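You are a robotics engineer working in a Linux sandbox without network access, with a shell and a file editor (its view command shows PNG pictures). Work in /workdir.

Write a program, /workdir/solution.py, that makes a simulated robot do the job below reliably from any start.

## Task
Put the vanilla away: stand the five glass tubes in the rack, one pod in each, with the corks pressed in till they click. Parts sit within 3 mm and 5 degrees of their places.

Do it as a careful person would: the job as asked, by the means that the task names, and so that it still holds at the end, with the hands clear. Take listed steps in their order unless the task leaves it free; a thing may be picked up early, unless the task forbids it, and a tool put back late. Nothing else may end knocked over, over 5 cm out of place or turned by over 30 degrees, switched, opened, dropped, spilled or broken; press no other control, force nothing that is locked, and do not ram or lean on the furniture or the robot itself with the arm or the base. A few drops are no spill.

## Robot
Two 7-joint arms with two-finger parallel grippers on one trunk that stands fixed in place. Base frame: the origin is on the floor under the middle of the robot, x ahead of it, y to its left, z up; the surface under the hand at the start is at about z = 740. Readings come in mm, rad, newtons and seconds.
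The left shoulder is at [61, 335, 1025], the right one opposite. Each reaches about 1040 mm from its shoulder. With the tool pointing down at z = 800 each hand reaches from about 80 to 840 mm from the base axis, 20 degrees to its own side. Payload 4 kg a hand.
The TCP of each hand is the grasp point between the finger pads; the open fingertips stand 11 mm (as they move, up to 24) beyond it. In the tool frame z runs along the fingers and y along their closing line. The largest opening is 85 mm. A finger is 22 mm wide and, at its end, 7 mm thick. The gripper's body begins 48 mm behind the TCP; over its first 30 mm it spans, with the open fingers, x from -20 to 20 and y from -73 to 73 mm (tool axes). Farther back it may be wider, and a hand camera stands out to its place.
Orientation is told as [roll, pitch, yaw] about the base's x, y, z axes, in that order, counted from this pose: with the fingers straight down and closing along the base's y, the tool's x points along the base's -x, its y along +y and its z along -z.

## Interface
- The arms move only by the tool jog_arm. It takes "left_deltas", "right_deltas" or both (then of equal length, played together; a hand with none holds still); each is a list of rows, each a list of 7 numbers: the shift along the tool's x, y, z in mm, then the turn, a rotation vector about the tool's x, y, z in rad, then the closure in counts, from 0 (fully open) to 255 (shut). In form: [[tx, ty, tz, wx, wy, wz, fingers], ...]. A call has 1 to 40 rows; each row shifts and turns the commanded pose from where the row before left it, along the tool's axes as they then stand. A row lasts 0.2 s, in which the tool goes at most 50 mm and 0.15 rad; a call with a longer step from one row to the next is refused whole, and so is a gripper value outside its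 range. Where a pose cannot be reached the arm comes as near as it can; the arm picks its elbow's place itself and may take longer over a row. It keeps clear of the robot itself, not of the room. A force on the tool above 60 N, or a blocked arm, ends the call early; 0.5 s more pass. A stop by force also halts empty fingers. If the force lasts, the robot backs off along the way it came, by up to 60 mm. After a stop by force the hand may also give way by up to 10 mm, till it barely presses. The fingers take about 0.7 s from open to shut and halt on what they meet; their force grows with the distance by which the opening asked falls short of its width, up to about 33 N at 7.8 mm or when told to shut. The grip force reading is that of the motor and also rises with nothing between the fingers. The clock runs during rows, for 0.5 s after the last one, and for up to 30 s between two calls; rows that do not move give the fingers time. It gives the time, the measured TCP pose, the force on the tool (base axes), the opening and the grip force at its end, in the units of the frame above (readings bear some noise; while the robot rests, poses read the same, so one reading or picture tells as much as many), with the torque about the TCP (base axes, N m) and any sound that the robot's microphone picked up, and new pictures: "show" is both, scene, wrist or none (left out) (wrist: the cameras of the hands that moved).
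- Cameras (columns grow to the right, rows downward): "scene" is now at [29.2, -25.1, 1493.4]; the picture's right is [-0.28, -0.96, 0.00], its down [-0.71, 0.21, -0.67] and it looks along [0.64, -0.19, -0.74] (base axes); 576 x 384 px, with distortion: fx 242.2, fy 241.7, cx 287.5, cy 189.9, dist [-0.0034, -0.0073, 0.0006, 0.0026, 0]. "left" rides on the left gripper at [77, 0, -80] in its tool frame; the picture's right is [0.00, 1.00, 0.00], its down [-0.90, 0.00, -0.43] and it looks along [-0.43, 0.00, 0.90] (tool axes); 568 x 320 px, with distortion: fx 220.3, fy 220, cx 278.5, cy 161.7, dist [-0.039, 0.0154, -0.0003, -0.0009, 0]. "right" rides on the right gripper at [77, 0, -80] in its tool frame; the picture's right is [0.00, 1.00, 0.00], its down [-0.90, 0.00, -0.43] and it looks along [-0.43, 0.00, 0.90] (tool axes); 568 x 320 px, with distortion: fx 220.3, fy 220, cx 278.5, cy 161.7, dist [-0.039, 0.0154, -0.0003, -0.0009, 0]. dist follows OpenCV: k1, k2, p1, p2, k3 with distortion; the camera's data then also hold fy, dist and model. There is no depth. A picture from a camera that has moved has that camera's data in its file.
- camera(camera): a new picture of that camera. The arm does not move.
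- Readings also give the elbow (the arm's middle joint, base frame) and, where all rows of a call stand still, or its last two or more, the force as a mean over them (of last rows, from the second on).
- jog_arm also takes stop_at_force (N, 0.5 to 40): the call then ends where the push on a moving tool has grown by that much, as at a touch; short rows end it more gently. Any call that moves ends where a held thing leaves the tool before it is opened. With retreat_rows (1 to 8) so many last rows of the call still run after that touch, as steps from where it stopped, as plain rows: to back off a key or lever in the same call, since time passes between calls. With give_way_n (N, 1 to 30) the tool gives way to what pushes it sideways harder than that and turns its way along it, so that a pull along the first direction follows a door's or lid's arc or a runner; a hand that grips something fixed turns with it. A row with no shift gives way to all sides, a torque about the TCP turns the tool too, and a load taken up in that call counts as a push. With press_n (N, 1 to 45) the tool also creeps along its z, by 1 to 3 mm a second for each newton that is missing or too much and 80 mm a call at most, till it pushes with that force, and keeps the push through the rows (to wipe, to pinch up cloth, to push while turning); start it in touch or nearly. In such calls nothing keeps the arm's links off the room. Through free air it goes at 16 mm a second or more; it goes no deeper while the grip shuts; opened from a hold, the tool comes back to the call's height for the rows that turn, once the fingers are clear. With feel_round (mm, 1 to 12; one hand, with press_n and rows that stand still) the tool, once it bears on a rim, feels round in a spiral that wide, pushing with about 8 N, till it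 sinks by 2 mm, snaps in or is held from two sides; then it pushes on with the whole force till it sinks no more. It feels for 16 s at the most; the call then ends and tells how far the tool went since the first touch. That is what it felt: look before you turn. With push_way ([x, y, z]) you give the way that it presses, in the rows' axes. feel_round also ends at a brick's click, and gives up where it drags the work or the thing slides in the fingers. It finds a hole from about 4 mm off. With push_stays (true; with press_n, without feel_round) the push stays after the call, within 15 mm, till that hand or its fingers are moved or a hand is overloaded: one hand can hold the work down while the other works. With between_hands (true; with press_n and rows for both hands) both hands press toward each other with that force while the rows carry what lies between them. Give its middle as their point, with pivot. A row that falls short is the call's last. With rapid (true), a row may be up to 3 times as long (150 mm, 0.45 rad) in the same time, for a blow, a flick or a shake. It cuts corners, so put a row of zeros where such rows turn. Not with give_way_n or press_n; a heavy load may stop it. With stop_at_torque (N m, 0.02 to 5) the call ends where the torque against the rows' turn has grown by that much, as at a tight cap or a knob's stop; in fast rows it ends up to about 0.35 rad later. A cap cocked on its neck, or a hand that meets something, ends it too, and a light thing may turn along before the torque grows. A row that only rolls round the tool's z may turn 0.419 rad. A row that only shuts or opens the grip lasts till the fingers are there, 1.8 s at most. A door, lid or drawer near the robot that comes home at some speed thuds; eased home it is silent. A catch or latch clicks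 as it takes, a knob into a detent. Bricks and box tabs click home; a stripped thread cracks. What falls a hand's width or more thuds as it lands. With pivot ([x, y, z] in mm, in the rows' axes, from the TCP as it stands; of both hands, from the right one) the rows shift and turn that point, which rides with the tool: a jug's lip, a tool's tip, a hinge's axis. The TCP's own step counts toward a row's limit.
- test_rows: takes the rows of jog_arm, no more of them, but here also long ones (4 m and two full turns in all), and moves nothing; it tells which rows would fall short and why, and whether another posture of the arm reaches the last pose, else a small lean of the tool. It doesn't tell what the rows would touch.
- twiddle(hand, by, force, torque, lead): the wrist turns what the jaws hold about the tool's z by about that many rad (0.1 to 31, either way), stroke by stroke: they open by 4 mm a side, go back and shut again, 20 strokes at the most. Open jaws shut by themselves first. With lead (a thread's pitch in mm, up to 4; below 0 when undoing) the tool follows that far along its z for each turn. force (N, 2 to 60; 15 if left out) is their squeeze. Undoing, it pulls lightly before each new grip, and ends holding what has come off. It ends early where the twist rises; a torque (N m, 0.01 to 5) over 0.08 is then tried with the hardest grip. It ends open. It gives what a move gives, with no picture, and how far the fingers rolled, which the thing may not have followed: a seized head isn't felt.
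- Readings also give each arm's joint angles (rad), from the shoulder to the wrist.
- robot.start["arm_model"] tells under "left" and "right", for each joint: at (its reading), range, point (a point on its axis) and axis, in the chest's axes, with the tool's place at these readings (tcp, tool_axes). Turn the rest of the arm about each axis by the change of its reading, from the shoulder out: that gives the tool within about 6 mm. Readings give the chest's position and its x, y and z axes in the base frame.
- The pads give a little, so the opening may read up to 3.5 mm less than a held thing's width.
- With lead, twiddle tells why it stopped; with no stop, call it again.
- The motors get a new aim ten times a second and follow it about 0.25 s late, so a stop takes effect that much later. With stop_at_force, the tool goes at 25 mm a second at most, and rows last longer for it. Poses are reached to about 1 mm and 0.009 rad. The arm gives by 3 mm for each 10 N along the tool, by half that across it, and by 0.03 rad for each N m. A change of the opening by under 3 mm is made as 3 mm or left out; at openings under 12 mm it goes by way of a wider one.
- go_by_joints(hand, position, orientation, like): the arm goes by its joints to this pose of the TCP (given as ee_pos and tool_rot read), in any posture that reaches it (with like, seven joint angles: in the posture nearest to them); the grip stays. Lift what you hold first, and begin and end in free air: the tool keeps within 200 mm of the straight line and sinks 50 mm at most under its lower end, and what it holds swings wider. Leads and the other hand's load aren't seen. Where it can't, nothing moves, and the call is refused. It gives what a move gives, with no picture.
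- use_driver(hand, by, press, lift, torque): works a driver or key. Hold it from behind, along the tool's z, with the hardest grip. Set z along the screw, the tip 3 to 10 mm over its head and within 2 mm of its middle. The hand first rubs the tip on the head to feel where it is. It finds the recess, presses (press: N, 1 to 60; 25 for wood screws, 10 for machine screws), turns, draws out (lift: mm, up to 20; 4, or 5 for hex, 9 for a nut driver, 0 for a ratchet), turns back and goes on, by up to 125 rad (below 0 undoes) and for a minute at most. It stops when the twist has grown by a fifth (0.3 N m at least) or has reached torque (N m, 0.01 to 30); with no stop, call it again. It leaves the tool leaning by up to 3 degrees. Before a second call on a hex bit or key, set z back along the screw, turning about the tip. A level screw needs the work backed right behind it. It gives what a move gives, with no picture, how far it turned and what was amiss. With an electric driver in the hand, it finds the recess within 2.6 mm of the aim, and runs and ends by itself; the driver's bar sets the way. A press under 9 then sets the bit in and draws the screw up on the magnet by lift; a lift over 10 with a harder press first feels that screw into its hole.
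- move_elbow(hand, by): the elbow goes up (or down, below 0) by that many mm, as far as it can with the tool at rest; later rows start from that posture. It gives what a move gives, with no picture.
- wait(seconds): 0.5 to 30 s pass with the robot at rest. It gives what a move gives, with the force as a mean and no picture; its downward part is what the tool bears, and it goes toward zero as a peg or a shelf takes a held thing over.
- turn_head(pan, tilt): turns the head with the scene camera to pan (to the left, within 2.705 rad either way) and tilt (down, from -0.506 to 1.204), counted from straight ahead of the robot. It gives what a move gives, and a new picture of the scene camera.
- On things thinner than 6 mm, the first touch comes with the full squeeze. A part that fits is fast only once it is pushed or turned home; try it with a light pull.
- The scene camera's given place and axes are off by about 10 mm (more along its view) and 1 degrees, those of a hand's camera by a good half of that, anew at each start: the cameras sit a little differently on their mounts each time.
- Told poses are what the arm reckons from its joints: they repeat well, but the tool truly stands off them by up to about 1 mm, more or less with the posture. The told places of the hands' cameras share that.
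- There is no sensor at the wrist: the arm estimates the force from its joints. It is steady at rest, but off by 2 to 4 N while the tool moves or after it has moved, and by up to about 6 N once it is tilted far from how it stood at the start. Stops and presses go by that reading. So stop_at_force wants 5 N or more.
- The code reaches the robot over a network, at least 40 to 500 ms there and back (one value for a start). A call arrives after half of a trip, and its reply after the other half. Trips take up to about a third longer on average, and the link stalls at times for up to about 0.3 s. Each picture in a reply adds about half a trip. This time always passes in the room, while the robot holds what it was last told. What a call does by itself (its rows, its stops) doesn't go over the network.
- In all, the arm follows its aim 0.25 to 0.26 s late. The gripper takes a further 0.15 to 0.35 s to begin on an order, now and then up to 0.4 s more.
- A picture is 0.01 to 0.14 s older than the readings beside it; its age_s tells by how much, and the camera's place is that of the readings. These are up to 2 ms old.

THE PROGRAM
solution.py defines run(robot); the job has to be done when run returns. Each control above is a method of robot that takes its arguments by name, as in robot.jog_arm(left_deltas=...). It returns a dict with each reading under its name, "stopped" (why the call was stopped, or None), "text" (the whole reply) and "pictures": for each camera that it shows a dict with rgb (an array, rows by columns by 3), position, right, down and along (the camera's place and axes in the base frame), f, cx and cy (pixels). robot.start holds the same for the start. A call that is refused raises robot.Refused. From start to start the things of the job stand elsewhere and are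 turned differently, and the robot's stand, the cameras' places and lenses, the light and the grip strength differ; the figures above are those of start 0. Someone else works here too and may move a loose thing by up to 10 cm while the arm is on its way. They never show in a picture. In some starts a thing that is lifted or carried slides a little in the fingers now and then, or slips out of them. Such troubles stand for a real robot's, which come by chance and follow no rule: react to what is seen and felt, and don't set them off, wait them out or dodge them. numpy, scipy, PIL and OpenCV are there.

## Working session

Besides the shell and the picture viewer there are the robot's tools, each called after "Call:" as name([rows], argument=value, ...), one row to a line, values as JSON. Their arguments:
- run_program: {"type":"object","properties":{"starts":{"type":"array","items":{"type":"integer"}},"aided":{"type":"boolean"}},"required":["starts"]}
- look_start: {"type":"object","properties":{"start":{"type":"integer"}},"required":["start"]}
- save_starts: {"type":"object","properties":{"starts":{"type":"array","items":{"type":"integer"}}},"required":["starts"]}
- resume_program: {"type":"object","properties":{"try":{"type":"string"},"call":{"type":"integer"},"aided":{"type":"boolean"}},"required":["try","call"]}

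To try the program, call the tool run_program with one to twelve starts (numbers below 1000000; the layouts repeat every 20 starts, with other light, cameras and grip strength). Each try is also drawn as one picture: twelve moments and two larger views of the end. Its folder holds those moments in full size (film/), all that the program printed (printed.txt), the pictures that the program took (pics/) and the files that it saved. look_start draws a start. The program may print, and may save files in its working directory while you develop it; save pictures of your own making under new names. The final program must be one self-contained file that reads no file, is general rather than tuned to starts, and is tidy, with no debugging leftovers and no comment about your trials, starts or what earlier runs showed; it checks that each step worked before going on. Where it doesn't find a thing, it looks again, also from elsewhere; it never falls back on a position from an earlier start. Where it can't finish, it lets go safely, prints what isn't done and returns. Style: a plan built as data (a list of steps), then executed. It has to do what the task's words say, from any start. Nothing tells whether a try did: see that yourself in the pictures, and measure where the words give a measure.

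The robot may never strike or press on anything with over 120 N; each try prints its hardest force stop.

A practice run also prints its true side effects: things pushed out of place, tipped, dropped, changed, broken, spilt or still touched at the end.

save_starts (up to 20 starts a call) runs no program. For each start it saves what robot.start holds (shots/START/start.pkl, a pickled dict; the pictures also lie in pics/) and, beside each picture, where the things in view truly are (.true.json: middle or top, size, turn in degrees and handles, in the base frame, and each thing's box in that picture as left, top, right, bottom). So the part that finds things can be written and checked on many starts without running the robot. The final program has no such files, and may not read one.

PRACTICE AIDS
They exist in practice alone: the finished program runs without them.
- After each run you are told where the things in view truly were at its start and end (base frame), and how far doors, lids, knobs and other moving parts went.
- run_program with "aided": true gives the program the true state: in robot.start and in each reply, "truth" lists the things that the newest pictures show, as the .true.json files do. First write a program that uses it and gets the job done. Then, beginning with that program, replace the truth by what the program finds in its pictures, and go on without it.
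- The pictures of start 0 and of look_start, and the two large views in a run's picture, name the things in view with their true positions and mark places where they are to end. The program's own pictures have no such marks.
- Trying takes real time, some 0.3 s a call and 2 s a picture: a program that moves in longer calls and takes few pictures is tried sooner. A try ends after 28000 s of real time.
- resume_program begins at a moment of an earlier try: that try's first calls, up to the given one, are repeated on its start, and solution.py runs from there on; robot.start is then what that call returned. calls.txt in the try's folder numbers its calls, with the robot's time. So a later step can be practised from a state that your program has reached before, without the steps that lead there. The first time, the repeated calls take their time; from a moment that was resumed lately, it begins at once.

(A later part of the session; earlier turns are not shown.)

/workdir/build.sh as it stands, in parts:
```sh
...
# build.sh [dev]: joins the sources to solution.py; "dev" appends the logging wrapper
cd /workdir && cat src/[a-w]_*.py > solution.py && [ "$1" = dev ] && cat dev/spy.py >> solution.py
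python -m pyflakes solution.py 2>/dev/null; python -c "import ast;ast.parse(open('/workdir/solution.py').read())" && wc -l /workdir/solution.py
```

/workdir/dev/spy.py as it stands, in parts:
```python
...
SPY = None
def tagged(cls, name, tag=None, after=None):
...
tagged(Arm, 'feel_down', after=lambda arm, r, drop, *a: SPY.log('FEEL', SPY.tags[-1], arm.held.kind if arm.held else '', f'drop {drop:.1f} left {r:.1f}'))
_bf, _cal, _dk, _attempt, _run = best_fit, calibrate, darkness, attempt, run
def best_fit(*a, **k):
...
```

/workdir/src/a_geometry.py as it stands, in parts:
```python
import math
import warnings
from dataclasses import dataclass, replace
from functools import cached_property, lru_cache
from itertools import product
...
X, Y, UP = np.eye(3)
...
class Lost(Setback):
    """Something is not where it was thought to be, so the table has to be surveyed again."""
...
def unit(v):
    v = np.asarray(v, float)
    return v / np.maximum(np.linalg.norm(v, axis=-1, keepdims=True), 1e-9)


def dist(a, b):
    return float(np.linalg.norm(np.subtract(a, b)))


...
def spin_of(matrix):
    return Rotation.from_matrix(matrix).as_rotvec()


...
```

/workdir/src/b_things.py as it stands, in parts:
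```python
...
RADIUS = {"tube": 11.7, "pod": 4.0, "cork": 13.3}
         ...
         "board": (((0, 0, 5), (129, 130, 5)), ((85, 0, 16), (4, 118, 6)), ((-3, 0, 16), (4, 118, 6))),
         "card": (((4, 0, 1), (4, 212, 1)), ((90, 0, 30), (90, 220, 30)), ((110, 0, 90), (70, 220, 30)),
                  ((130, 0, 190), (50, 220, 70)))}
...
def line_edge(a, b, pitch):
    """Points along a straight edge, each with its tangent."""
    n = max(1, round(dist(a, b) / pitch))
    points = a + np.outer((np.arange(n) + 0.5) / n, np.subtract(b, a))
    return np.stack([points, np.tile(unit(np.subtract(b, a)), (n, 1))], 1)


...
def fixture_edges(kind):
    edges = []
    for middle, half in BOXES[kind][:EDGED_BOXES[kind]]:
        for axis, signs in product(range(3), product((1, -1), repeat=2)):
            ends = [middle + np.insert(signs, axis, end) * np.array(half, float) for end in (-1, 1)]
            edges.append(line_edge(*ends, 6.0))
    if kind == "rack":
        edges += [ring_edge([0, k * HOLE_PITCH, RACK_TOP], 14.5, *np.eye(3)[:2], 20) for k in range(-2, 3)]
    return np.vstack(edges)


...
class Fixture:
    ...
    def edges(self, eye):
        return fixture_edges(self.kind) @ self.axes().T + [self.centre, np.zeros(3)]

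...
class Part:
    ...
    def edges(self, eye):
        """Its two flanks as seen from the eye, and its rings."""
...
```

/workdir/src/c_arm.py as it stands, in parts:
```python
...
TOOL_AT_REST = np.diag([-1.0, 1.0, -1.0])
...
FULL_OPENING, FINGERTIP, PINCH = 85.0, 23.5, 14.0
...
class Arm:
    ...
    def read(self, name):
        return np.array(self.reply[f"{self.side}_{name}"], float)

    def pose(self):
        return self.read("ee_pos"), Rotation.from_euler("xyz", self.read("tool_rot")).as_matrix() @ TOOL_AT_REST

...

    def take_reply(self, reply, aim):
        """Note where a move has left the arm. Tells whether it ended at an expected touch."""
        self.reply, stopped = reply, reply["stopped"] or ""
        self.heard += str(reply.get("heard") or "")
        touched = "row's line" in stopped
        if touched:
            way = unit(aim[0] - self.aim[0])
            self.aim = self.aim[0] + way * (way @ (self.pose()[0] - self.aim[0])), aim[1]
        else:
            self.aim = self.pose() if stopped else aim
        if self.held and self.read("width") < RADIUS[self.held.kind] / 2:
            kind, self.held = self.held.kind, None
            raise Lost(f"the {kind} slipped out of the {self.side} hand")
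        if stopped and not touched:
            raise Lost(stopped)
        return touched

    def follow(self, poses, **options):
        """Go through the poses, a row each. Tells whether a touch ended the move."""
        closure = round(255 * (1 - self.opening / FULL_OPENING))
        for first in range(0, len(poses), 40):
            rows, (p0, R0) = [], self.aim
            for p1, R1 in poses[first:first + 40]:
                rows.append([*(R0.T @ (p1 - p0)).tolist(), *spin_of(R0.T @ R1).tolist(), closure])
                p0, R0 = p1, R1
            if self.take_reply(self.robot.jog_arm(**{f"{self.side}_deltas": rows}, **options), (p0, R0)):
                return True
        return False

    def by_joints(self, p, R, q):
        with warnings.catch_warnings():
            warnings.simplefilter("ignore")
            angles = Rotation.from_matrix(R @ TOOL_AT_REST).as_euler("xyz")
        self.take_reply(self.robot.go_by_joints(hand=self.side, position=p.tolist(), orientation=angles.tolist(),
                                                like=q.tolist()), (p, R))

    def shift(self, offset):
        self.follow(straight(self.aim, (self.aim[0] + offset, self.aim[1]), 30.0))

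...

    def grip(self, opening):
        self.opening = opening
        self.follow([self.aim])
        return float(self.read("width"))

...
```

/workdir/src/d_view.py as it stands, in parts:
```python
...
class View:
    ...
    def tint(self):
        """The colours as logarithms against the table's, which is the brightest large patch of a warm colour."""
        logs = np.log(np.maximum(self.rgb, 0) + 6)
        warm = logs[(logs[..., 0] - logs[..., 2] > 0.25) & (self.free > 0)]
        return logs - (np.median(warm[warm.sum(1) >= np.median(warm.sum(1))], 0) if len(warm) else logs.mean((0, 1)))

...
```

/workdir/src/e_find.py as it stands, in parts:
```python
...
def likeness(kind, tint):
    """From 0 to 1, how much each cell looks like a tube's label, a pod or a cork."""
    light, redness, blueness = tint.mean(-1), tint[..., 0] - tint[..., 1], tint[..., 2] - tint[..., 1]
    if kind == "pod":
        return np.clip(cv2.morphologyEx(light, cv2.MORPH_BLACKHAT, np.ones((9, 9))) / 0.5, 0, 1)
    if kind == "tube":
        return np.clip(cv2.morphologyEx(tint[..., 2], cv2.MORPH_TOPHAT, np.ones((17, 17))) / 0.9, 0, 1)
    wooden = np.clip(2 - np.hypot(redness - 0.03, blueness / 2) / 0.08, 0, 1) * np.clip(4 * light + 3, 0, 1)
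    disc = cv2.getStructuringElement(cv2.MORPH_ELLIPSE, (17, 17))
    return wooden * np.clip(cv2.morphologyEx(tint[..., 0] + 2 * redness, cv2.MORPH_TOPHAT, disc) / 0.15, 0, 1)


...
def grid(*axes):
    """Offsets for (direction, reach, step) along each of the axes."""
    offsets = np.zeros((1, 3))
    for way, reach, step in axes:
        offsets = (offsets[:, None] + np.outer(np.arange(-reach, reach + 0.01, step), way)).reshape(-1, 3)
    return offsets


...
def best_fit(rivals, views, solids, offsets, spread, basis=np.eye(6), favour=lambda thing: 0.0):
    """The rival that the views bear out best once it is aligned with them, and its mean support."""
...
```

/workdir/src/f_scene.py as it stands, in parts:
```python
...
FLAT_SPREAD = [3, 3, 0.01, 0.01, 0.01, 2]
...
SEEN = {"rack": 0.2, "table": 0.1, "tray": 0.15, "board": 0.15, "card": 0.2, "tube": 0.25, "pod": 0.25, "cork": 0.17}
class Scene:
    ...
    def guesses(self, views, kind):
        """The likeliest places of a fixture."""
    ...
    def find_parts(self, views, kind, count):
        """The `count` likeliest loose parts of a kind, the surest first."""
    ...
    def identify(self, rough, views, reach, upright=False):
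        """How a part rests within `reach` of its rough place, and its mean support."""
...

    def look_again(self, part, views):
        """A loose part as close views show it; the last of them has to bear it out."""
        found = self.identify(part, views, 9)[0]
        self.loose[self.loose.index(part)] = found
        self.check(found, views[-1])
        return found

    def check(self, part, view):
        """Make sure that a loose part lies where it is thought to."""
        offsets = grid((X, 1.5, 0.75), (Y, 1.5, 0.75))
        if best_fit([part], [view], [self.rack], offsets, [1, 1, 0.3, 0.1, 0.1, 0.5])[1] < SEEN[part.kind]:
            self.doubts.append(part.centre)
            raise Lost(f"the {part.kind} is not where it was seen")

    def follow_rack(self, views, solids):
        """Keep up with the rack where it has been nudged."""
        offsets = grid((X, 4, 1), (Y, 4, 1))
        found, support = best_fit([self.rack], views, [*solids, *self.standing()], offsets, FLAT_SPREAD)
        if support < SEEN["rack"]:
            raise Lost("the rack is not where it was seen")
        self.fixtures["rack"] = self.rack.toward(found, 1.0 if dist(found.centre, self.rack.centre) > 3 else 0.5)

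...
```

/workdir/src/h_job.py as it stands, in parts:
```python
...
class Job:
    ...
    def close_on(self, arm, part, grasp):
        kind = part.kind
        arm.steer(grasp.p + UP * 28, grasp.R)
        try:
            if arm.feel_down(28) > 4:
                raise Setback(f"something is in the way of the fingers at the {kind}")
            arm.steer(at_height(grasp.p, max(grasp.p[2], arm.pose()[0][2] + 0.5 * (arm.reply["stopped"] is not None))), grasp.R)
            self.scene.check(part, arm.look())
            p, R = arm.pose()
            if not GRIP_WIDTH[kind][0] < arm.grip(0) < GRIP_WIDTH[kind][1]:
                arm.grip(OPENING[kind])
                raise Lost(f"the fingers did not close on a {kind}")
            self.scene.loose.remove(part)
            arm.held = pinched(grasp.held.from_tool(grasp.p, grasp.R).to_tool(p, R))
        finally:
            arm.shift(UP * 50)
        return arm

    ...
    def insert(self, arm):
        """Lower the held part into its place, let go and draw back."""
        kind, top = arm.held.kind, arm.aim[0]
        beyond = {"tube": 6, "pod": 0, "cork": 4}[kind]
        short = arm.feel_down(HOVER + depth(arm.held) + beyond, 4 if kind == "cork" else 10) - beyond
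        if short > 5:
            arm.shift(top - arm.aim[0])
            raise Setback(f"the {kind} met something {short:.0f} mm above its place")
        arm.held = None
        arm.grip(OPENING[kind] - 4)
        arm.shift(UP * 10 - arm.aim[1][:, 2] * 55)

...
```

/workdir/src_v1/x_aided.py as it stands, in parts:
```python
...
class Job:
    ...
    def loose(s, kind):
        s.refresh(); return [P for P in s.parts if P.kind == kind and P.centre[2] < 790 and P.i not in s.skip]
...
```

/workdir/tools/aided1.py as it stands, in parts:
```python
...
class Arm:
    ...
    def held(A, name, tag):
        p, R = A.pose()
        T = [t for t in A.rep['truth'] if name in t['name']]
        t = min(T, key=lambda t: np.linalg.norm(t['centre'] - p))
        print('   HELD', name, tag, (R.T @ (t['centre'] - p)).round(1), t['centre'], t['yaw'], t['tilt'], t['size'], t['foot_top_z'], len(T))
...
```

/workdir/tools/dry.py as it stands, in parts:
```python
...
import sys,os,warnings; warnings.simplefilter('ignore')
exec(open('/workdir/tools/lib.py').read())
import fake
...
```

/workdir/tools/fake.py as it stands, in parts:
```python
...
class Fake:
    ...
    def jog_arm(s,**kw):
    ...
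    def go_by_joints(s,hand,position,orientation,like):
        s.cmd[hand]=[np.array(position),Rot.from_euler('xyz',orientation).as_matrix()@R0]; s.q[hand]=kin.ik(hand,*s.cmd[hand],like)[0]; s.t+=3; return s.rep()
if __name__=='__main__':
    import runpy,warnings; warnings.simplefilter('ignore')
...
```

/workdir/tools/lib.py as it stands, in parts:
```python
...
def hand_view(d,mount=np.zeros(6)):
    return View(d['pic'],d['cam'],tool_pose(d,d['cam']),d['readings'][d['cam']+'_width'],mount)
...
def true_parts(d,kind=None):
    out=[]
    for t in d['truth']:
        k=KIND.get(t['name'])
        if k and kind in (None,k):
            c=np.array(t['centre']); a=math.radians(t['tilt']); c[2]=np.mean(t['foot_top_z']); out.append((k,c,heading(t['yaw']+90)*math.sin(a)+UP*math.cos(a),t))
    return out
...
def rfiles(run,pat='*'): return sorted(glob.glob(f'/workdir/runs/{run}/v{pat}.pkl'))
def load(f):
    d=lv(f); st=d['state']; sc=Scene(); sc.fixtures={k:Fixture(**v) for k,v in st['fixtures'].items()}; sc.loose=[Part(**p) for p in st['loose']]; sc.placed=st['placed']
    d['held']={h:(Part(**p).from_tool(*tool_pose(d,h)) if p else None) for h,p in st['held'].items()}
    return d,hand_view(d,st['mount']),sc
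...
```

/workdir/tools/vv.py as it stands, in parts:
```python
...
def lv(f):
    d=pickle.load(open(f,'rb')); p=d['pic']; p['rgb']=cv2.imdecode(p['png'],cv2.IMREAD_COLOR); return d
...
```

View /workdir/out/a.png

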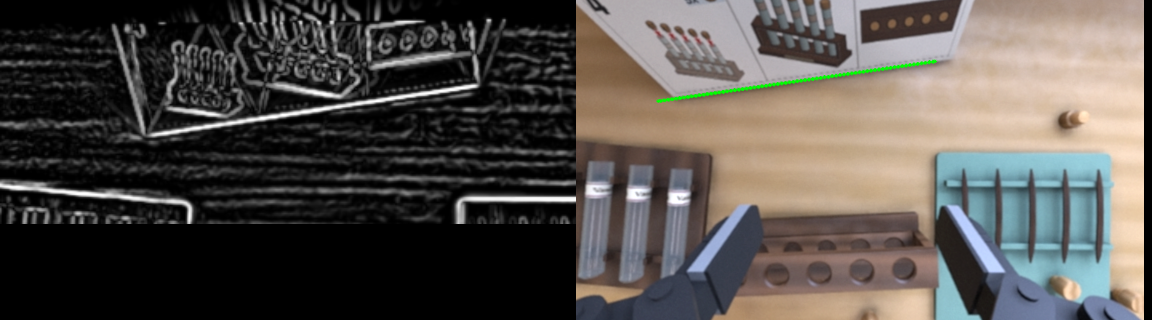

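```bash
cd /workdir && cat > tools/ed.py <<'EOF'
def sub(f,a,b):
    f='/workdir/'+f; s=open(f).read(); assert s.count(a)==1,(f,a,s.count(a)); open(f,'w').write(s.replace(a,b))
def between(f,a,b,new):
    f='/workdir/'+f; s=open(f).read(); i=s.index(a); j=s.index(b,i+1) if b else len(s); open(f,'w').write(s[:i]+new+s[j:])
EOF
python - <<'EOF'
exec(open('/workdir/tools/ed.py').read())
sub('src/b_things.py','"card": (((4, 0, 1), (4, 212, 1)),','"card": (((0, 0, 1), (0, 212, 0)),')
sub('src/b_things.py','''            edges.append(line_edge(*ends, 6.0))''','''            edges += [line_edge(*ends, 6.0)] if half[axis] else []''')
sub('src/e_find.py','''    disc = cv2.getStructuringElement(cv2.MORPH_ELLIPSE, (17, 17))
    return wooden * np.clip(cv2.morphologyEx(tint[..., 0] + 2 * redness, cv2.MORPH_TOPHAT, disc) / 0.15, 0, 1)
''','''    rosy = tint[..., 0] + 2 * redness
    nearby = cv2.GaussianBlur(wooden * rosy, (0, 0), 25) / (cv2.GaussianBlur(wooden, (0, 0), 25) + 1e-3)
    disc = cv2.getStructuringElement(cv2.MORPH_ELLIPSE, (17, 17))
    standing_out = cv2.morphologyEx(nearby + wooden * (rosy - nearby), cv2.MORPH_TOPHAT, disc)
    return wooden * np.clip(standing_out / 0.15, 0, 1)
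''')
between('src/f_scene.py','    def look_again(','    def follow_rack(','''    def look_again(self, part, views):
        """A loose part as close views show it; the last of them has to bear it out."""
        found, support = self.identify(part, views, 9)
        if support < SEEN[part.kind]:
            self.doubts += [part.centre] * (len(views) == 1)
            raise Lost(f"the {part.kind} is not where it was seen")
        self.loose[self.loose.index(part)] = found
        self.check(found, views[-1])
        return found

    def check(self, part, view):
        """Make sure that a loose part still lies where it was found."""
        offsets = grid((X, 1.5, 0.75), (Y, 1.5, 0.75))
        if best_fit([part], [view], [self.rack], offsets, [1, 1, 0.3, 0.1, 0.1, 0.5])[1] < 0.6 * SEEN[part.kind]:
            raise Lost(f"the {part.kind} has been moved")

''')
between('src/c_arm.py','    def take_reply(','    def follow(','''    def take_reply(self, reply, aim=None):
        """Note where a move to `aim`, or one that found its own way, has left the arm. Tells if it ended at a touch."""
        self.reply, stopped = reply, reply["stopped"] or ""
        self.heard += str(reply.get("heard") or "")
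        touched = aim is not None and "row's line" in stopped
        if touched:
            way = unit(aim[0] - self.aim[0])
            self.aim = self.aim[0] + way * (way @ (self.pose()[0] - self.aim[0])), aim[1]
        else:
            self.aim = self.pose() if stopped or aim is None else aim
        if self.held and self.read("width") < RADIUS[self.held.kind] / 2:
            kind, self.held = self.held.kind, None
            raise Lost(f"the {kind} slipped out of the {self.side} hand")
        if stopped and aim is not None and not touched:
            raise Lost(stopped)
        return touched

    def jog(self, steps, **options):
        closure = round(255 * (1 - self.opening / FULL_OPENING))
        return self.robot.jog_arm(**{f"{self.side}_deltas": [[*step, closure] for step in steps]}, **options)

''')
between('src/c_arm.py','    def follow(','    def shift(','''    def follow(self, poses, **options):
        """Go through the poses, a row each, till a touch if one is asked for."""
        for first in range(0, len(poses), 40):
            chunk = poses[first:first + 40]
            steps = [np.r_[R0.T @ (p1 - p0), spin_of(R0.T @ R1)].tolist()
                     for (p0, R0), (p1, R1) in zip([self.aim, *chunk], chunk)]
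            if self.take_reply(self.jog(steps, **options), chunk[-1]):
                break

    def by_joints(self, p, R, q):
        """Take the posture q at this pose, if the robot finds a way there."""
        with warnings.catch_warnings(), suppress(self.robot.Refused):
            warnings.simplefilter("ignore")
            angles = Rotation.from_matrix(R @ TOOL_AT_REST).as_euler("xyz")
            self.take_reply(self.robot.go_by_joints(hand=self.side, position=p.tolist(), orientation=angles.tolist(),
                                                    like=q.tolist()), (p, R))

''')
sub('src/a_geometry.py','import warnings\n','import warnings\nfrom contextlib import suppress\n')
sub('src/c_arm.py','''    def grip(self, opening):''','''    def feel_round(self):
        """Bearing on a rim, feel round for the hole and sink into it. Tells how far it sank."""
        p, R = self.pose()
        self.take_reply(self.jog([[0] * 6] * 2, press_n=9, feel_round=4, push_way=(R.T @ -UP).tolist()))
        return p[2] - self.pose()[0][2]

    def grip(self, opening):''')
sub('src/h_job.py','''        if short > 5:
            arm.shift(top''','''        if short > 4 and kind != "pod":
            short -= arm.feel_round()
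        if short > 5:
            arm.shift(top''')
sub('src/h_job.py','''                arm.grip(OPENING[kind])
                raise Lost''','''                arm.grip(OPENING[kind])
                self.scene.doubts.append(part.centre)
                raise Lost''')
sub('dev/spy.py','_bf, _cal,',"tagged(Arm, 'feel_round', after=lambda arm, r: SPY.log('ROUND', arm.held.kind, f'sank {r:.1f}'))\n_bf, _cal,")
EOF
cat > /tmp/v7.py <<'EOF'
# replays the surveys of a run offline and lists the cork candidates
exec(open('/workdir/tools/lib.py').read())
def surveys(run):
    F=rfiles(run); out=[]; cur=[]
    for f in F:
        if '_survey_' in f or '_calibrate_' in f: cur.append(f)
        elif cur: out.append((cur[-20:],f)); cur=[]
    return out
def replay(run,which=None):
  for i,(F,nxt) in enumerate(surveys(run)):
    if which is not None and i not in which: continue
    dn,_,sc=load(nxt); m={}
    for f in rfiles(run,'*_witness_*')[:40]:
        d=pickle.load(open(f,'rb')); m.setdefault(d['cam'],d['state']['mount'])
    D=[lv(f) for f in F]; V=[hand_view(d,m[d['cam']]) for d in D]
    T={tuple(P[1]):P for d in D for P in true_parts(d,'cork') if P[1][2]<800}
    yield i,V,sc,list(T.values())
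if __name__=='__main__':
  for run in sys.argv[1:]:
    for i,V,sc,T in replay(run,(0,1,2)):
        log=[]; pr=proposals
        def proposals(*a):
            r=pr(*a); log.extend(m for m,_ in r); return r
        idn=sc.identify; sup=[]
        def ident(*a,**k):
            r=idn(*a,**k); sup.append(r); return r
        sc.identify=ident; sc.find_parts(V,'cork',len(T)); proposals=pr
        print(run,i,len(T),' '.join(('*' if min(dist(P.centre[:2],t[1][:2]) for t in T)<10 else '')+'%.0f/%.0f'%(m*100,s*100) for m,(P,s) in zip(log,sup)))
        if i==0:
            sc.fixtures.pop('card'); r=best_fit(sc.guesses(V,'card'),V,[],grid((X,3,1.5),(Y,3,1.5)),FLAT_SPREAD); print('   card',r[0].centre,r[0].normal,r[1])
EOF
python /tmp/v7.py 009_start17 009_start3 009_start4
```

```text
009_start17 0 5 *57/54 *30/22 *30/26 *28/25 24/4 *16/19 14/14 12/6 12/6
   card [800.85 -29.6  740.  ] 8.440381827009208 0.44607833401654734
009_start17 1 3 *31/25 *29/28 *16/19 16/12 14/19 14/10 12/9
009_start17 2 1 17/12 14/13 *13/17 12/12 12/13
009_start3 0 5 *44/39 *31/37 *28/22 *26/28 *23/27 16/9 15/9 13/14 12/15
   card [845.37 -32.99 740.  ] -5.071492801622746 0.6916500177914957
009_start4 0 5 *56/60 *38/29 *29/29 *27/26 *22/22 18/9 12/5 11/7 11/9
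   card [837.79  80.99 740.  ] 3.0556788666556933 0.6235887120486108
```

```bash
cd /workdir && ls && wc -l src/*.py && cat build.sh && cat src/a_geometry.py src/b_things.py src/c_arm.py
```

```text
build.sh
dev
out
pics
runs
shots
solution.py
src
src_v1
start0
tools
   73 src/a_geometry.py
  184 src/b_things.py
  257 src/c_arm.py
  143 src/d_view.py
  178 src/e_find.py
  140 src/f_scene.py
  114 src/g_grasp.py
  336 src/h_job.py
 1425 total
#!/bin/sh
# build.sh [dev]: joins the sources to solution.py; "dev" appends the logging wrapper
cd /workdir && cat src/[a-w]_*.py > solution.py && [ "$1" = dev ] && cat dev/spy.py >> solution.py
python -m pyflakes solution.py 2>/dev/null; python -c "import ast;ast.parse(open('/workdir/solution.py').read())" && wc -l /workdir/solution.py
import math
import warnings
from contextlib import suppress
from dataclasses import dataclass, replace
from functools import cached_property, lru_cache
from itertools import product

import cv2
import numpy as np
from scipy.spatial.transform import Rotation

X, Y, UP = np.eye(3)
SIDES = ("left", "right")


class Setback(Exception):
    """A step did not work out; it may be tried again."""


class Lost(Setback):
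    """Something is not where it was thought to be, so the table has to be surveyed again."""


# ---------------------------------------------------------------- geometry

def unit(v):
    v = np.asarray(v, float)
    return v / np.maximum(np.linalg.norm(v, axis=-1, keepdims=True), 1e-9)


def dist(a, b):
    return float(np.linalg.norm(np.subtract(a, b)))


def heading(deg):
    return np.array([math.cos(math.radians(deg)), math.sin(math.radians(deg)), 0.0])


def azimuth(v):
    return math.degrees(math.atan2(v[1], v[0]))


def angle(a, b):
    return math.degrees(math.acos(np.clip(unit(a) @ unit(b), -1, 1)))


def spin(vector):
    """The rotation matrix of a rotation vector."""
    return cv2.Rodrigues(np.asarray(vector, float))[0]


def spin_of(matrix):
    return Rotation.from_matrix(matrix).as_rotvec()


def apart(A, B):
    """The angle in degrees between two orientations."""
    return math.degrees(np.linalg.norm(spin_of(A.T @ B)))


def turn(axis, deg):
    return spin(unit(axis) * math.radians(deg))


def at_height(p, z):
    return np.array([p[0], p[1], z], float)


def tool_axes(az, tilt=0.0, roll=0.0):
    """Fingers leaning `tilt` from straight down toward `az`; at no roll the camera is on that side."""
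    t, h = math.radians(tilt), heading(az)
    z, x = h * math.sin(t) - UP * math.cos(t), h * math.cos(t) + UP * math.sin(t)
    return np.column_stack([x, np.cross(z, x), z]) @ turn(UP, roll)


# ---------------------------------------------------------------- the things (mm)

TABLE, BOARD = 740.0, 750.0
HOLE_PITCH, RACK_TOP, RACK_FLOOR, MOUTH = 48.0, 88.0, 18.0, 178.0
HALF_LENGTH = {"tube": 80.0, "pod": 67.0, "cork": 13.5}
RADIUS = {"tube": 11.7, "pod": 4.0, "cork": 13.3}
BOW = {"tube": 0.0, "pod": 3.4, "cork": 0.0}
FLATNESS = {"tube": 1.0, "pod": 0.6, "cork": 1.0}

# A part's outline as (place along the axis, radius), and the rings round it that show as edges.
PROFILE = {"tube": ((-80, 8.5), (-76, 11.9), (0, 12.0), (80, 12.2)),
           "pod": ((-67, 1.2), (-60, 2.2), (-50, 3.5), (-30, 4.3), (30, 4.3), (50, 3.5), (60, 2.2), (67, 1.2)),
           "cork": ((-13.5, 8.3), (-10, 9.3), (-2.5, 9.6), (-2.4, 13.3), (11, 13.3), (13.5, 12.1))}
RINGS = {"tube": ((-80, 8.5), (34, 12.4), (48.6, 12.4), (80, 12.0)),
         "pod": ((-67, 1.2), (67, 1.2)),
         "cork": ((-13.5, 8.3), (-2.4, 13.3), (13.5, 12.1))}

# A fixture's boxes as (middle, half size); its x points away from the robot. The first ones show as edges.
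BOXES = {"rack": (((0, 0, 83.5), (22, 135, 4.5)), ((0, 0, 9), (45, 135, 9)), ((0, 0, 21), (22, 135, 3)),
                  ((0, 129, 48.5), (22, 6, 30.5)), ((0, -129, 48.5), (22, 6, 30.5))),
         "table": (((0, 0, -50), (350, 600, 50)),),
         "tray": (((0, 0, 5), (104, 137, 5)),),
         "board": (((0, 0, 5), (129, 130, 5)), ((85, 0, 16), (4, 118, 6)), ((-3, 0, 16), (4, 118, 6))),
         "card": (((0, 0, 1), (0, 212, 0)), ((90, 0, 30), (90, 220, 30)), ((110, 0, 90), (70, 220, 30)),
                  ((130, 0, 190), (50, 220, 70)))}
EDGED_BOXES = {"rack": 2, "table": 1, "tray": 1, "board": 3, "card": 1}


def solid_gap(excess):
    return np.linalg.norm(np.maximum(excess, 0), axis=-1) + np.minimum(excess.max(axis=-1), 0)


def line_edge(a, b, pitch):
    """Points along a straight edge, each with its tangent."""
    n = max(1, round(dist(a, b) / pitch))
    points = a + np.outer((np.arange(n) + 0.5) / n, np.subtract(b, a))
    return np.stack([points, np.tile(unit(np.subtract(b, a)), (n, 1))], 1)


def ring_edge(centre, radius, u, v, n):
    a = np.arange(n)[:, None] * 2 * math.pi / n
    return np.stack([centre + radius * (np.cos(a) * u + np.sin(a) * v), np.cos(a) * v - np.sin(a) * u], 1)


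@lru_cache(maxsize=None)
def fixture_edges(kind):
    edges = []
    for middle, half in BOXES[kind][:EDGED_BOXES[kind]]:
        for axis, signs in product(range(3), product((1, -1), repeat=2)):
            ends = [middle + np.insert(signs, axis, end) * np.array(half, float) for end in (-1, 1)]
            edges += [line_edge(*ends, 6.0)] if half[axis] else []
    if kind == "rack":
        edges += [ring_edge([0, k * HOLE_PITCH, RACK_TOP], 14.5, *np.eye(3)[:2], 20) for k in range(-2, 3)]
    return np.vstack(edges)


@dataclass(eq=False)
class Fixture:
    """The rack, tray, board or card; `centre` is the middle of its foot, `normal` the azimuth of its x."""
    kind: str
    centre: np.ndarray
    normal: float

    def axes(self):
        return turn(UP, self.normal)

    def hole(self, k, height=RACK_TOP):
        """A point on the axis of the rack's hole k, counted from the right."""
        return self.centre + self.axes() @ [0, (k - 2) * HOLE_PITCH, height]

    def shifted(self, x):
        return Fixture(self.kind, self.centre + x[:3], self.normal + x[5])

    def toward(self, other, share):
        return self.shifted(share * np.r_[other.centre - self.centre, 0, 0, other.normal - self.normal])

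    def gap(self, points):
        local = (points - self.centre) @ self.axes()
        return np.min([solid_gap(np.abs(local - middle) - half) for middle, half in BOXES[self.kind]], 0)

    def edges(self, eye):
        return fixture_edges(self.kind) @ self.axes().T + [self.centre, np.zeros(3)]

    def face(self):
        """The height of the edges that mark it out from above."""
        middle, half = BOXES[self.kind][0]
        return self.centre[2] + middle[2] + half[2]


@dataclass(eq=False)
class Part:
    """A tube, pod or cork. `axis` points to the end that belongs on top, `side` is where a pod's ends bend to."""
    kind: str
    centre: np.ndarray
    axis: np.ndarray
    side: np.ndarray

    @classmethod
    def resting(cls, kind, centre, az=0.0, tilt=0.0):
        return cls(kind, np.array(centre, float), turn(heading(az + 90), tilt) @ UP, heading(az + 90))

    def along(self, s):
        bow = BOW[self.kind] * (np.square(s) / HALF_LENGTH[self.kind] ** 2 - 0.1)
        return self.centre + np.multiply.outer(s, self.axis) + np.multiply.outer(bow, self.side)

    @property
    def az(self):
        return azimuth(self.side) - 90

    @property
    def lying(self):
        return abs(self.axis[2]) < 0.8

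    @property
    def foot(self):
        return self.along(-HALF_LENGTH[self.kind])

    @property
    def top(self):
        return self.along(HALF_LENGTH[self.kind])

    def from_tool(self, p, R):
        return Part(self.kind, p + R @ self.centre, R @ self.axis, R @ self.side)

    def to_tool(self, p, R):
        return self.from_tool(-R.T @ p, R.T)

    def shifted(self, x):
        """Moved by x[:3] mm and turned about its middle by x[3:] degrees."""
        R = spin(np.radians(x[3:]))
        return Part(self.kind, self.centre + x[:3], R @ self.axis, R @ self.side)

    def pivoted(self, s, R):
        """Turned by R about the place s on its axis."""
        pivot = self.along(s)
        return self.from_tool(pivot - R @ pivot, R)

    def section(self):
        """The half axes of its cross-section at radius 1."""
        return np.array([self.side, np.cross(self.axis, self.side) * FLATNESS[self.kind]])

    def gap(self, points):
        s = (points - self.centre) @ self.axis
        across = np.linalg.norm((points - self.along(s)) @ np.linalg.pinv(self.section()), axis=-1)
        return solid_gap(np.stack([across - np.interp(s, *zip(*PROFILE[self.kind])),
                                   np.abs(s) - HALF_LENGTH[self.kind]], -1))

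    def cloud(self):
        half, ring = HALF_LENGTH[self.kind], ring_edge(0, RADIUS[self.kind], *self.section(), 4)[:, 0]
        return (self.along(np.linspace(-half, half, 9))[:, None] + ring).reshape(-1, 3)

    def edges(self, eye):
        """Its two flanks as seen from the eye, and its rings."""
        half, (places, radii) = HALF_LENGTH[self.kind], zip(*PROFILE[self.kind])
        section = self.section()
        u, v = section @ (eye - self.centre) / [1, FLATNESS[self.kind] ** 2]
        facing, spread = math.atan2(v, u), math.acos(RADIUS[self.kind] / max(math.hypot(u, v), 15.0))
        s = np.linspace(1.5 - half, half - 2.5, 9 if half < 20 else 28)[:, None] + [0, 0.01]
        edges = []
        for a in (facing + spread, facing - spread):
            pair = self.along(s) + np.interp(s, places, radii)[..., None] * ([math.cos(a), math.sin(a)] @ section)
            edges.append(np.stack([pair[:, 0], unit(pair[:, 1] - pair[:, 0])], 1))
        for place, radius in RINGS[self.kind]:
            edges.append(ring_edge(self.along(place), radius, *section, max(8, 4 * math.ceil(radius / 2))))
        return np.vstack(edges)

    def face(self):
        """The height of the edges that mark it out from above."""
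        return self.centre[2] + HALF_LENGTH[self.kind] * (self.axis[2] > 0.9)


@dataclass(eq=False)
class Limb:
    """A rod with round ends that stands for a piece of an arm."""
    start: np.ndarray
    end: np.ndarray
    radius: float

    def gap(self, points):
        span = self.end - self.start
        s = np.clip((points - self.start) @ span / (span @ span), 0, 1)
        return np.linalg.norm(points - self.start - s[..., None] * span, axis=-1) - self.radius


# ---------------------------------------------------------------- the arms

TOOL_AT_REST = np.diag([-1.0, 1.0, -1.0])
MIRROR = {"left": np.eye(3), "right": np.diag([1.0, -1.0, 1.0])}
OUTWARD = {"left": 1, "right": -1}
SHOULDER = np.array([60.0, 330.0, 1025.0])
UPPER_ARM, FOREARM, HAND = 421.0, 314.0, 310.0
REACH = (275.0, 722.0)
JOINT_LIMITS = np.array([2.9, 2.1, 2.9, 2.45, 2.7, 1.92, 2.8])
FULL_OPENING, FINGERTIP, PINCH = 85.0, 23.5, 14.0
TOUCH = 7.0


def arm_frames(side, q):
    """TCP, tool axes, elbow and wrist for these joint angles."""
    y = np.array([0.0, 1.0, 0.0])
    R = spin(-q[0] * UP) @ spin(q[1] * y) @ spin(q[2] * UP)
    elbow = SHOULDER + UPPER_ARM * R[:, 2]
    R = R @ spin(q[3] * y)
    wrist = elbow + FOREARM * R[:, 2]
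    R = R @ spin(q[4] * UP) @ spin(q[5] * y) @ spin((q[6] + math.pi) * UP)
    M = MIRROR[side]
    return M @ (wrist + HAND * R[:, 2]), M @ R @ M, M @ elbow, M @ wrist


def posture(side, p, R):
    """Comfortable joint angles for a pose, with the elbow up and out; None if there are none."""
    def twist(a, b, about):
        return math.atan2(np.cross(a, b) @ about, a @ b)

    M = MIRROR[side]
    p, R = M @ p, M @ R @ M
    z = R[:, 2]
    wrist = p - z * HAND
    span, line = dist(wrist, SHOULDER), unit(wrist - SHOULDER)
    if not REACH[0] - 1 <= span <= REACH[1] + 1:
        return None
    along = (UPPER_ARM ** 2 - FOREARM ** 2 + span ** 2) / (2 * span)
    up = unit(UP - line * line[2]) * math.sqrt(UPPER_ARM ** 2 - along ** 2)
    for swivel in (30, 45, 15, 60):
        elbow = SHOULDER + line * along + turn(line, -swivel) @ up
        upper, fore = unit(elbow - SHOULDER), unit(wrist - elbow)
        hinge2, hinge4 = unit(np.cross(UP, upper)), unit(np.cross(upper, fore))
        options = []
        for bend in (1, -1):
            hinge6 = bend * unit(np.cross(fore, z))
            q = np.array([-math.atan2(upper[1], upper[0]), math.acos(upper[2]), twist(hinge2, hinge4, upper),
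                          math.acos(upper @ fore), twist(hinge4, hinge6, fore),
                          bend * math.radians(angle(fore, z)), twist(hinge6, -R[:, 1], z)])
            if np.all(np.abs(q) < JOINT_LIMITS):
                options.append(q)
        if options:
            return min(options, key=lambda q: 2 * q[4] ** 2 + q[6] ** 2)
    return None


def within_reach(side, p, R):
    """The place p, moved level toward or away from the shoulder as far as the arm's reach asks."""
    offset = p - R[:, 2] * HAND - MIRROR[side] @ SHOULDER
    level = np.linalg.norm(offset[:2])
    limits = np.sqrt(np.maximum(np.square(REACH) - offset[2] ** 2, 0))
    return p + at_height(offset, 0) * (np.clip(level, *limits) / level - 1)


def shift_joints(side, q, p):
    """Joint angles like q that put the TCP at p; only shoulder and elbow change."""
    q, free = q.copy(), [0, 1, 3]
    for _ in range(15):
        here = arm_frames(side, q)[0]
        if dist(here, p) < 1:
            break
        J = np.column_stack([arm_frames(side, q + 1e-3 * np.eye(7)[i])[0] - here for i in free]) * 1e3
        q[free] += np.clip(np.linalg.solve(J.T @ J + 100 * np.eye(3), J.T @ (p - here)), -0.2, 0.2)
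    return q


def straight(start, end, step):
    """Poses along a straight move, without the first."""
    (p0, R0), (p1, R1) = start, end
    w = spin_of(R0.T @ R1)
    n = max(1, math.ceil(max(dist(p0, p1) / step, np.linalg.norm(w) / 0.13)))
    return [(p0 + (p1 - p0) * i / n, R0 @ spin(w * i / n)) for i in range(1, n + 1)]


@lru_cache(maxsize=None)
def hand_cloud(opening):
    """Points on the surface of a hand with its camera, in the tool frame."""
    def block(x, y, z, pitch=11.0):
        grids = [np.linspace(a, b, 1 + math.ceil(abs(b - a) / pitch)) for a, b in (x, y, z)]
        points = np.stack(np.meshgrid(*grids), -1).reshape(-1, 3)
        return points[((points == points.min(0)) | (points == points.max(0))).any(1)]

    w = opening / 2
    link = np.linspace([0, w + 31, -25], [0, 62 + w / 6, -72], 6)
    finger = np.vstack([block((-11, 11), (w, w + 7), (12, FINGERTIP)), block((-11, 11), (w, w + 11), (-15, 12)),
                        block((-14, 14), (w, w + 31), (-35, -20), 14), link + [8, 0, 0], link - [8, 0, 0]])
    wrist = [heading(a) * (38 if z > -140 else 46) + UP * z for a in range(0, 360, 24) for z in range(-310, -90, 21)]
    return np.vstack([finger, finger * [1, -1, 1], block((-20, 20), (-42, 42), (-100, -48), 16), wrist,
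                      block((62, 100), (-18, 18), (-122, -86), 14), block((45, 87), (-48, 48), (-178, -148), 16),
                      block((-57, -35), (-20, 20), (-127, -86), 14)])


def clearances(poses, cloud, obstacles):
    """For each pose, the least gap between a cloud of points that rides with it and the obstacles."""
    points = np.array([p + cloud @ R.T for p, R in poses]).reshape(-1, len(cloud), 3)
    return np.min([np.full(len(poses), math.inf)] + [thing.gap(points).min(-1) for thing in obstacles], 0)


def clearance(poses, cloud, obstacles):
    return clearances(poses, cloud, obstacles).min(initial=math.inf)


class Arm:
    """One arm. It keeps track of the commanded pose, which the rows of jog_arm build on."""

    def __init__(self, robot, side):
        self.robot, self.side, self.reply = robot, side, robot.start
        self.aim, self.opening = self.pose(), FULL_OPENING
        self.held, self.mount, self.heard = None, np.zeros(6), ""

    def read(self, name):
        return np.array(self.reply[f"{self.side}_{name}"], float)

    def pose(self):
        return self.read("ee_pos"), Rotation.from_euler("xyz", self.read("tool_rot")).as_matrix() @ TOOL_AT_REST

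    def is_at(self, p, R, mm, degrees):
        return dist(self.pose()[0], p) < mm and apart(self.pose()[1], R) < degrees

    def cloud(self, opening=None):
        if self.held is None:
            return hand_cloud(round(self.opening if opening is None else opening))
        return np.vstack([hand_cloud(round(2 * RADIUS[self.held.kind])), self.held.cloud()])

    def limbs(self):
        p, R = self.pose()
        wrist = p - R[:, 2] * HAND
        spread = R[:, 1] * max(28.0, float(self.read("width")) / 2)
        limbs = [Limb(self.read("elbow"), wrist, 52), Limb(wrist, p - R[:, 2] * 110, 48),
                 Limb(p + R @ [-35, 0, -105], p + R @ [78, 0, -105], 30),
                 Limb(p + R @ [65, -28, -163], p + R @ [65, 28, -163], 28),
                 Limb(p - R[:, 2] * 60 + spread, p - R[:, 2] * 60 - spread, 40),
                 Limb(p - R[:, 2] * 60, p + R[:, 2] * 5, 24)]
        return limbs + ([self.held.from_tool(p, R)] if self.held else [])

    def take_reply(self, reply, aim=None):
        """Note where a move to `aim`, or one that found its own way, has left the arm. Tells if it ended at a touch."""
        self.reply, stopped = reply, reply["stopped"] or ""
        self.heard += str(reply.get("heard") or "")
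        touched = aim is not None and "row's line" in stopped
        if touched:
            way = unit(aim[0] - self.aim[0])
            self.aim = self.aim[0] + way * (way @ (self.pose()[0] - self.aim[0])), aim[1]
        else:
            self.aim = self.pose() if stopped or aim is None else aim
        if self.held and self.read("width") < RADIUS[self.held.kind] / 2:
            kind, self.held = self.held.kind, None
            raise Lost(f"the {kind} slipped out of the {self.side} hand")
        if stopped and aim is not None and not touched:
            raise Lost(stopped)
        return touched

    def jog(self, steps, **options):
        closure = round(255 * (1 - self.opening / FULL_OPENING))
        return self.robot.jog_arm(**{f"{self.side}_deltas": [[*step, closure] for step in steps]}, **options)

    def follow(self, poses, **options):
        """Go through the poses, a row each, till a touch if one is asked for."""
        for first in range(0, len(poses), 40):
            chunk = poses[first:first + 40]
            steps = [np.r_[R0.T @ (p1 - p0), spin_of(R0.T @ R1)].tolist()
                     for (p0, R0), (p1, R1) in zip([self.aim, *chunk], chunk)]
            if self.take_reply(self.jog(steps, **options), chunk[-1]):
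                break

    def by_joints(self, p, R, q):
        """Take the posture q at this pose, if the robot finds a way there."""
        with warnings.catch_warnings(), suppress(self.robot.Refused):
            warnings.simplefilter("ignore")
            angles = Rotation.from_matrix(R @ TOOL_AT_REST).as_euler("xyz")
            self.take_reply(self.robot.go_by_joints(hand=self.side, position=p.tolist(), orientation=angles.tolist(),
                                                    like=q.tolist()), (p, R))

    def shift(self, offset):
        self.follow(straight(self.aim, (self.aim[0] + offset, self.aim[1]), 30.0))

    def steer(self, p, R):
        """Go to a pose nearby, and make up for what the arm misses it by."""
        self.follow(straight(self.aim, (p, R), 20.0) + [(p, R)])
        for _ in range(3):
            if self.is_at(p, R, 0.8, 0.6):
                break
            here, axes = self.pose()
            aim = self.aim[0] + p - here, R @ axes.T @ self.aim[1]
            if self.is_at(p, R, 8, 5):
                self.follow(straight(self.aim, aim, 20.0) + [aim])
        if not self.is_at(p, R, 2.5, 2):
            raise Setback(f"the {self.side} arm does not reach its pose")

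    def feel_down(self, drop, step=8.0):
        """Go down till a touch, by `drop` at the most. Tells how much of that was left."""
        bottom = self.pose()[0][2] - drop
        self.follow(straight(self.aim, (self.aim[0] - UP * drop, self.aim[1]), step), stop_at_force=TOUCH)
        return self.pose()[0][2] - bottom

    def feel_round(self):
        """Bearing on a rim, feel round for the hole and sink into it. Tells how far it sank."""
        p, R = self.pose()
        self.take_reply(self.jog([[0] * 6] * 2, press_n=9, feel_round=4, push_way=(R.T @ -UP).tolist()))
        return p[2] - self.pose()[0][2]

    def grip(self, opening):
        self.opening = opening
        self.follow([self.aim])
        return float(self.read("width"))

    def look(self):
        self.follow([self.aim])
        picture = self.robot.camera(camera=self.side)["pictures"][self.side]
        return View(picture, self.side, self.pose(), float(self.read("width")), self.mount)

    def sweep(self, p, R, height):
        """A way to the pose that rises to `height`, crosses while the wrist's joints turn evenly, and sinks."""
        (p0, R0), side = self.aim, self.side
        start = (within_reach(side, at_height(p0, max(p0[2], height)), R0), R0)
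        end = (within_reach(side, at_height(p, max(p[2], height)), R), R)
        q0, q1 = shift_joints(side, self.read("joint angles"), start[0]), posture(side, *end)
        if q1 is None:
            return None
        if apart(R0, R) < 40 and np.abs(q1 - q0)[4:].max() < 1.5:
            cross = straight(start, end, 45.0)
        else:
            w0, w1 = (spin_of(arm_frames(side, q)[1].T @ axes) for q, axes in ((q0, R0), (q1, R)))
            cross = [start]
            for t in np.linspace(0, 1, 9)[1:]:
                place = start[0] + (end[0] - start[0]) * t
                axes = arm_frames(side, shift_joints(side, q0 + (q1 - q0) * t, place))[1]
                cross.append((place, axes @ spin(w0 + (w1 - w0) * t)))
            cross = evenly(cross)
        rise = straight(self.aim, start, 45.0) if dist(p0, start[0]) > 1 else []
        sink = straight(end, (p, R), 40.0) if dist(p, end[0]) > 1 else []
        return rise, cross, sink


def evenly(corners):
    """Rows of even length through a list of poses, without the first."""
    legs = list(zip(corners, corners[1:]))
    cost = np.cumsum([0] + [max(dist(a[0], b[0]) / 45, np.linalg.norm(spin_of(a[1].T @ b[1])) / 0.13, 1e-6)
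                            for a, b in legs])
    poses = []
    for s in np.linspace(0, cost[-1], math.ceil(cost[-1]) + 1)[1:]:
        i = min(int(np.searchsorted(cost, s)), len(legs)) - 1
        ((p0, R0), (p1, R1)), t = legs[i], (s - cost[i]) / (cost[i + 1] - cost[i])
        poses.append((p0 + (p1 - p0) * t, R0 @ spin(spin_of(R0.T @ R1) * t)))
    return poses
```

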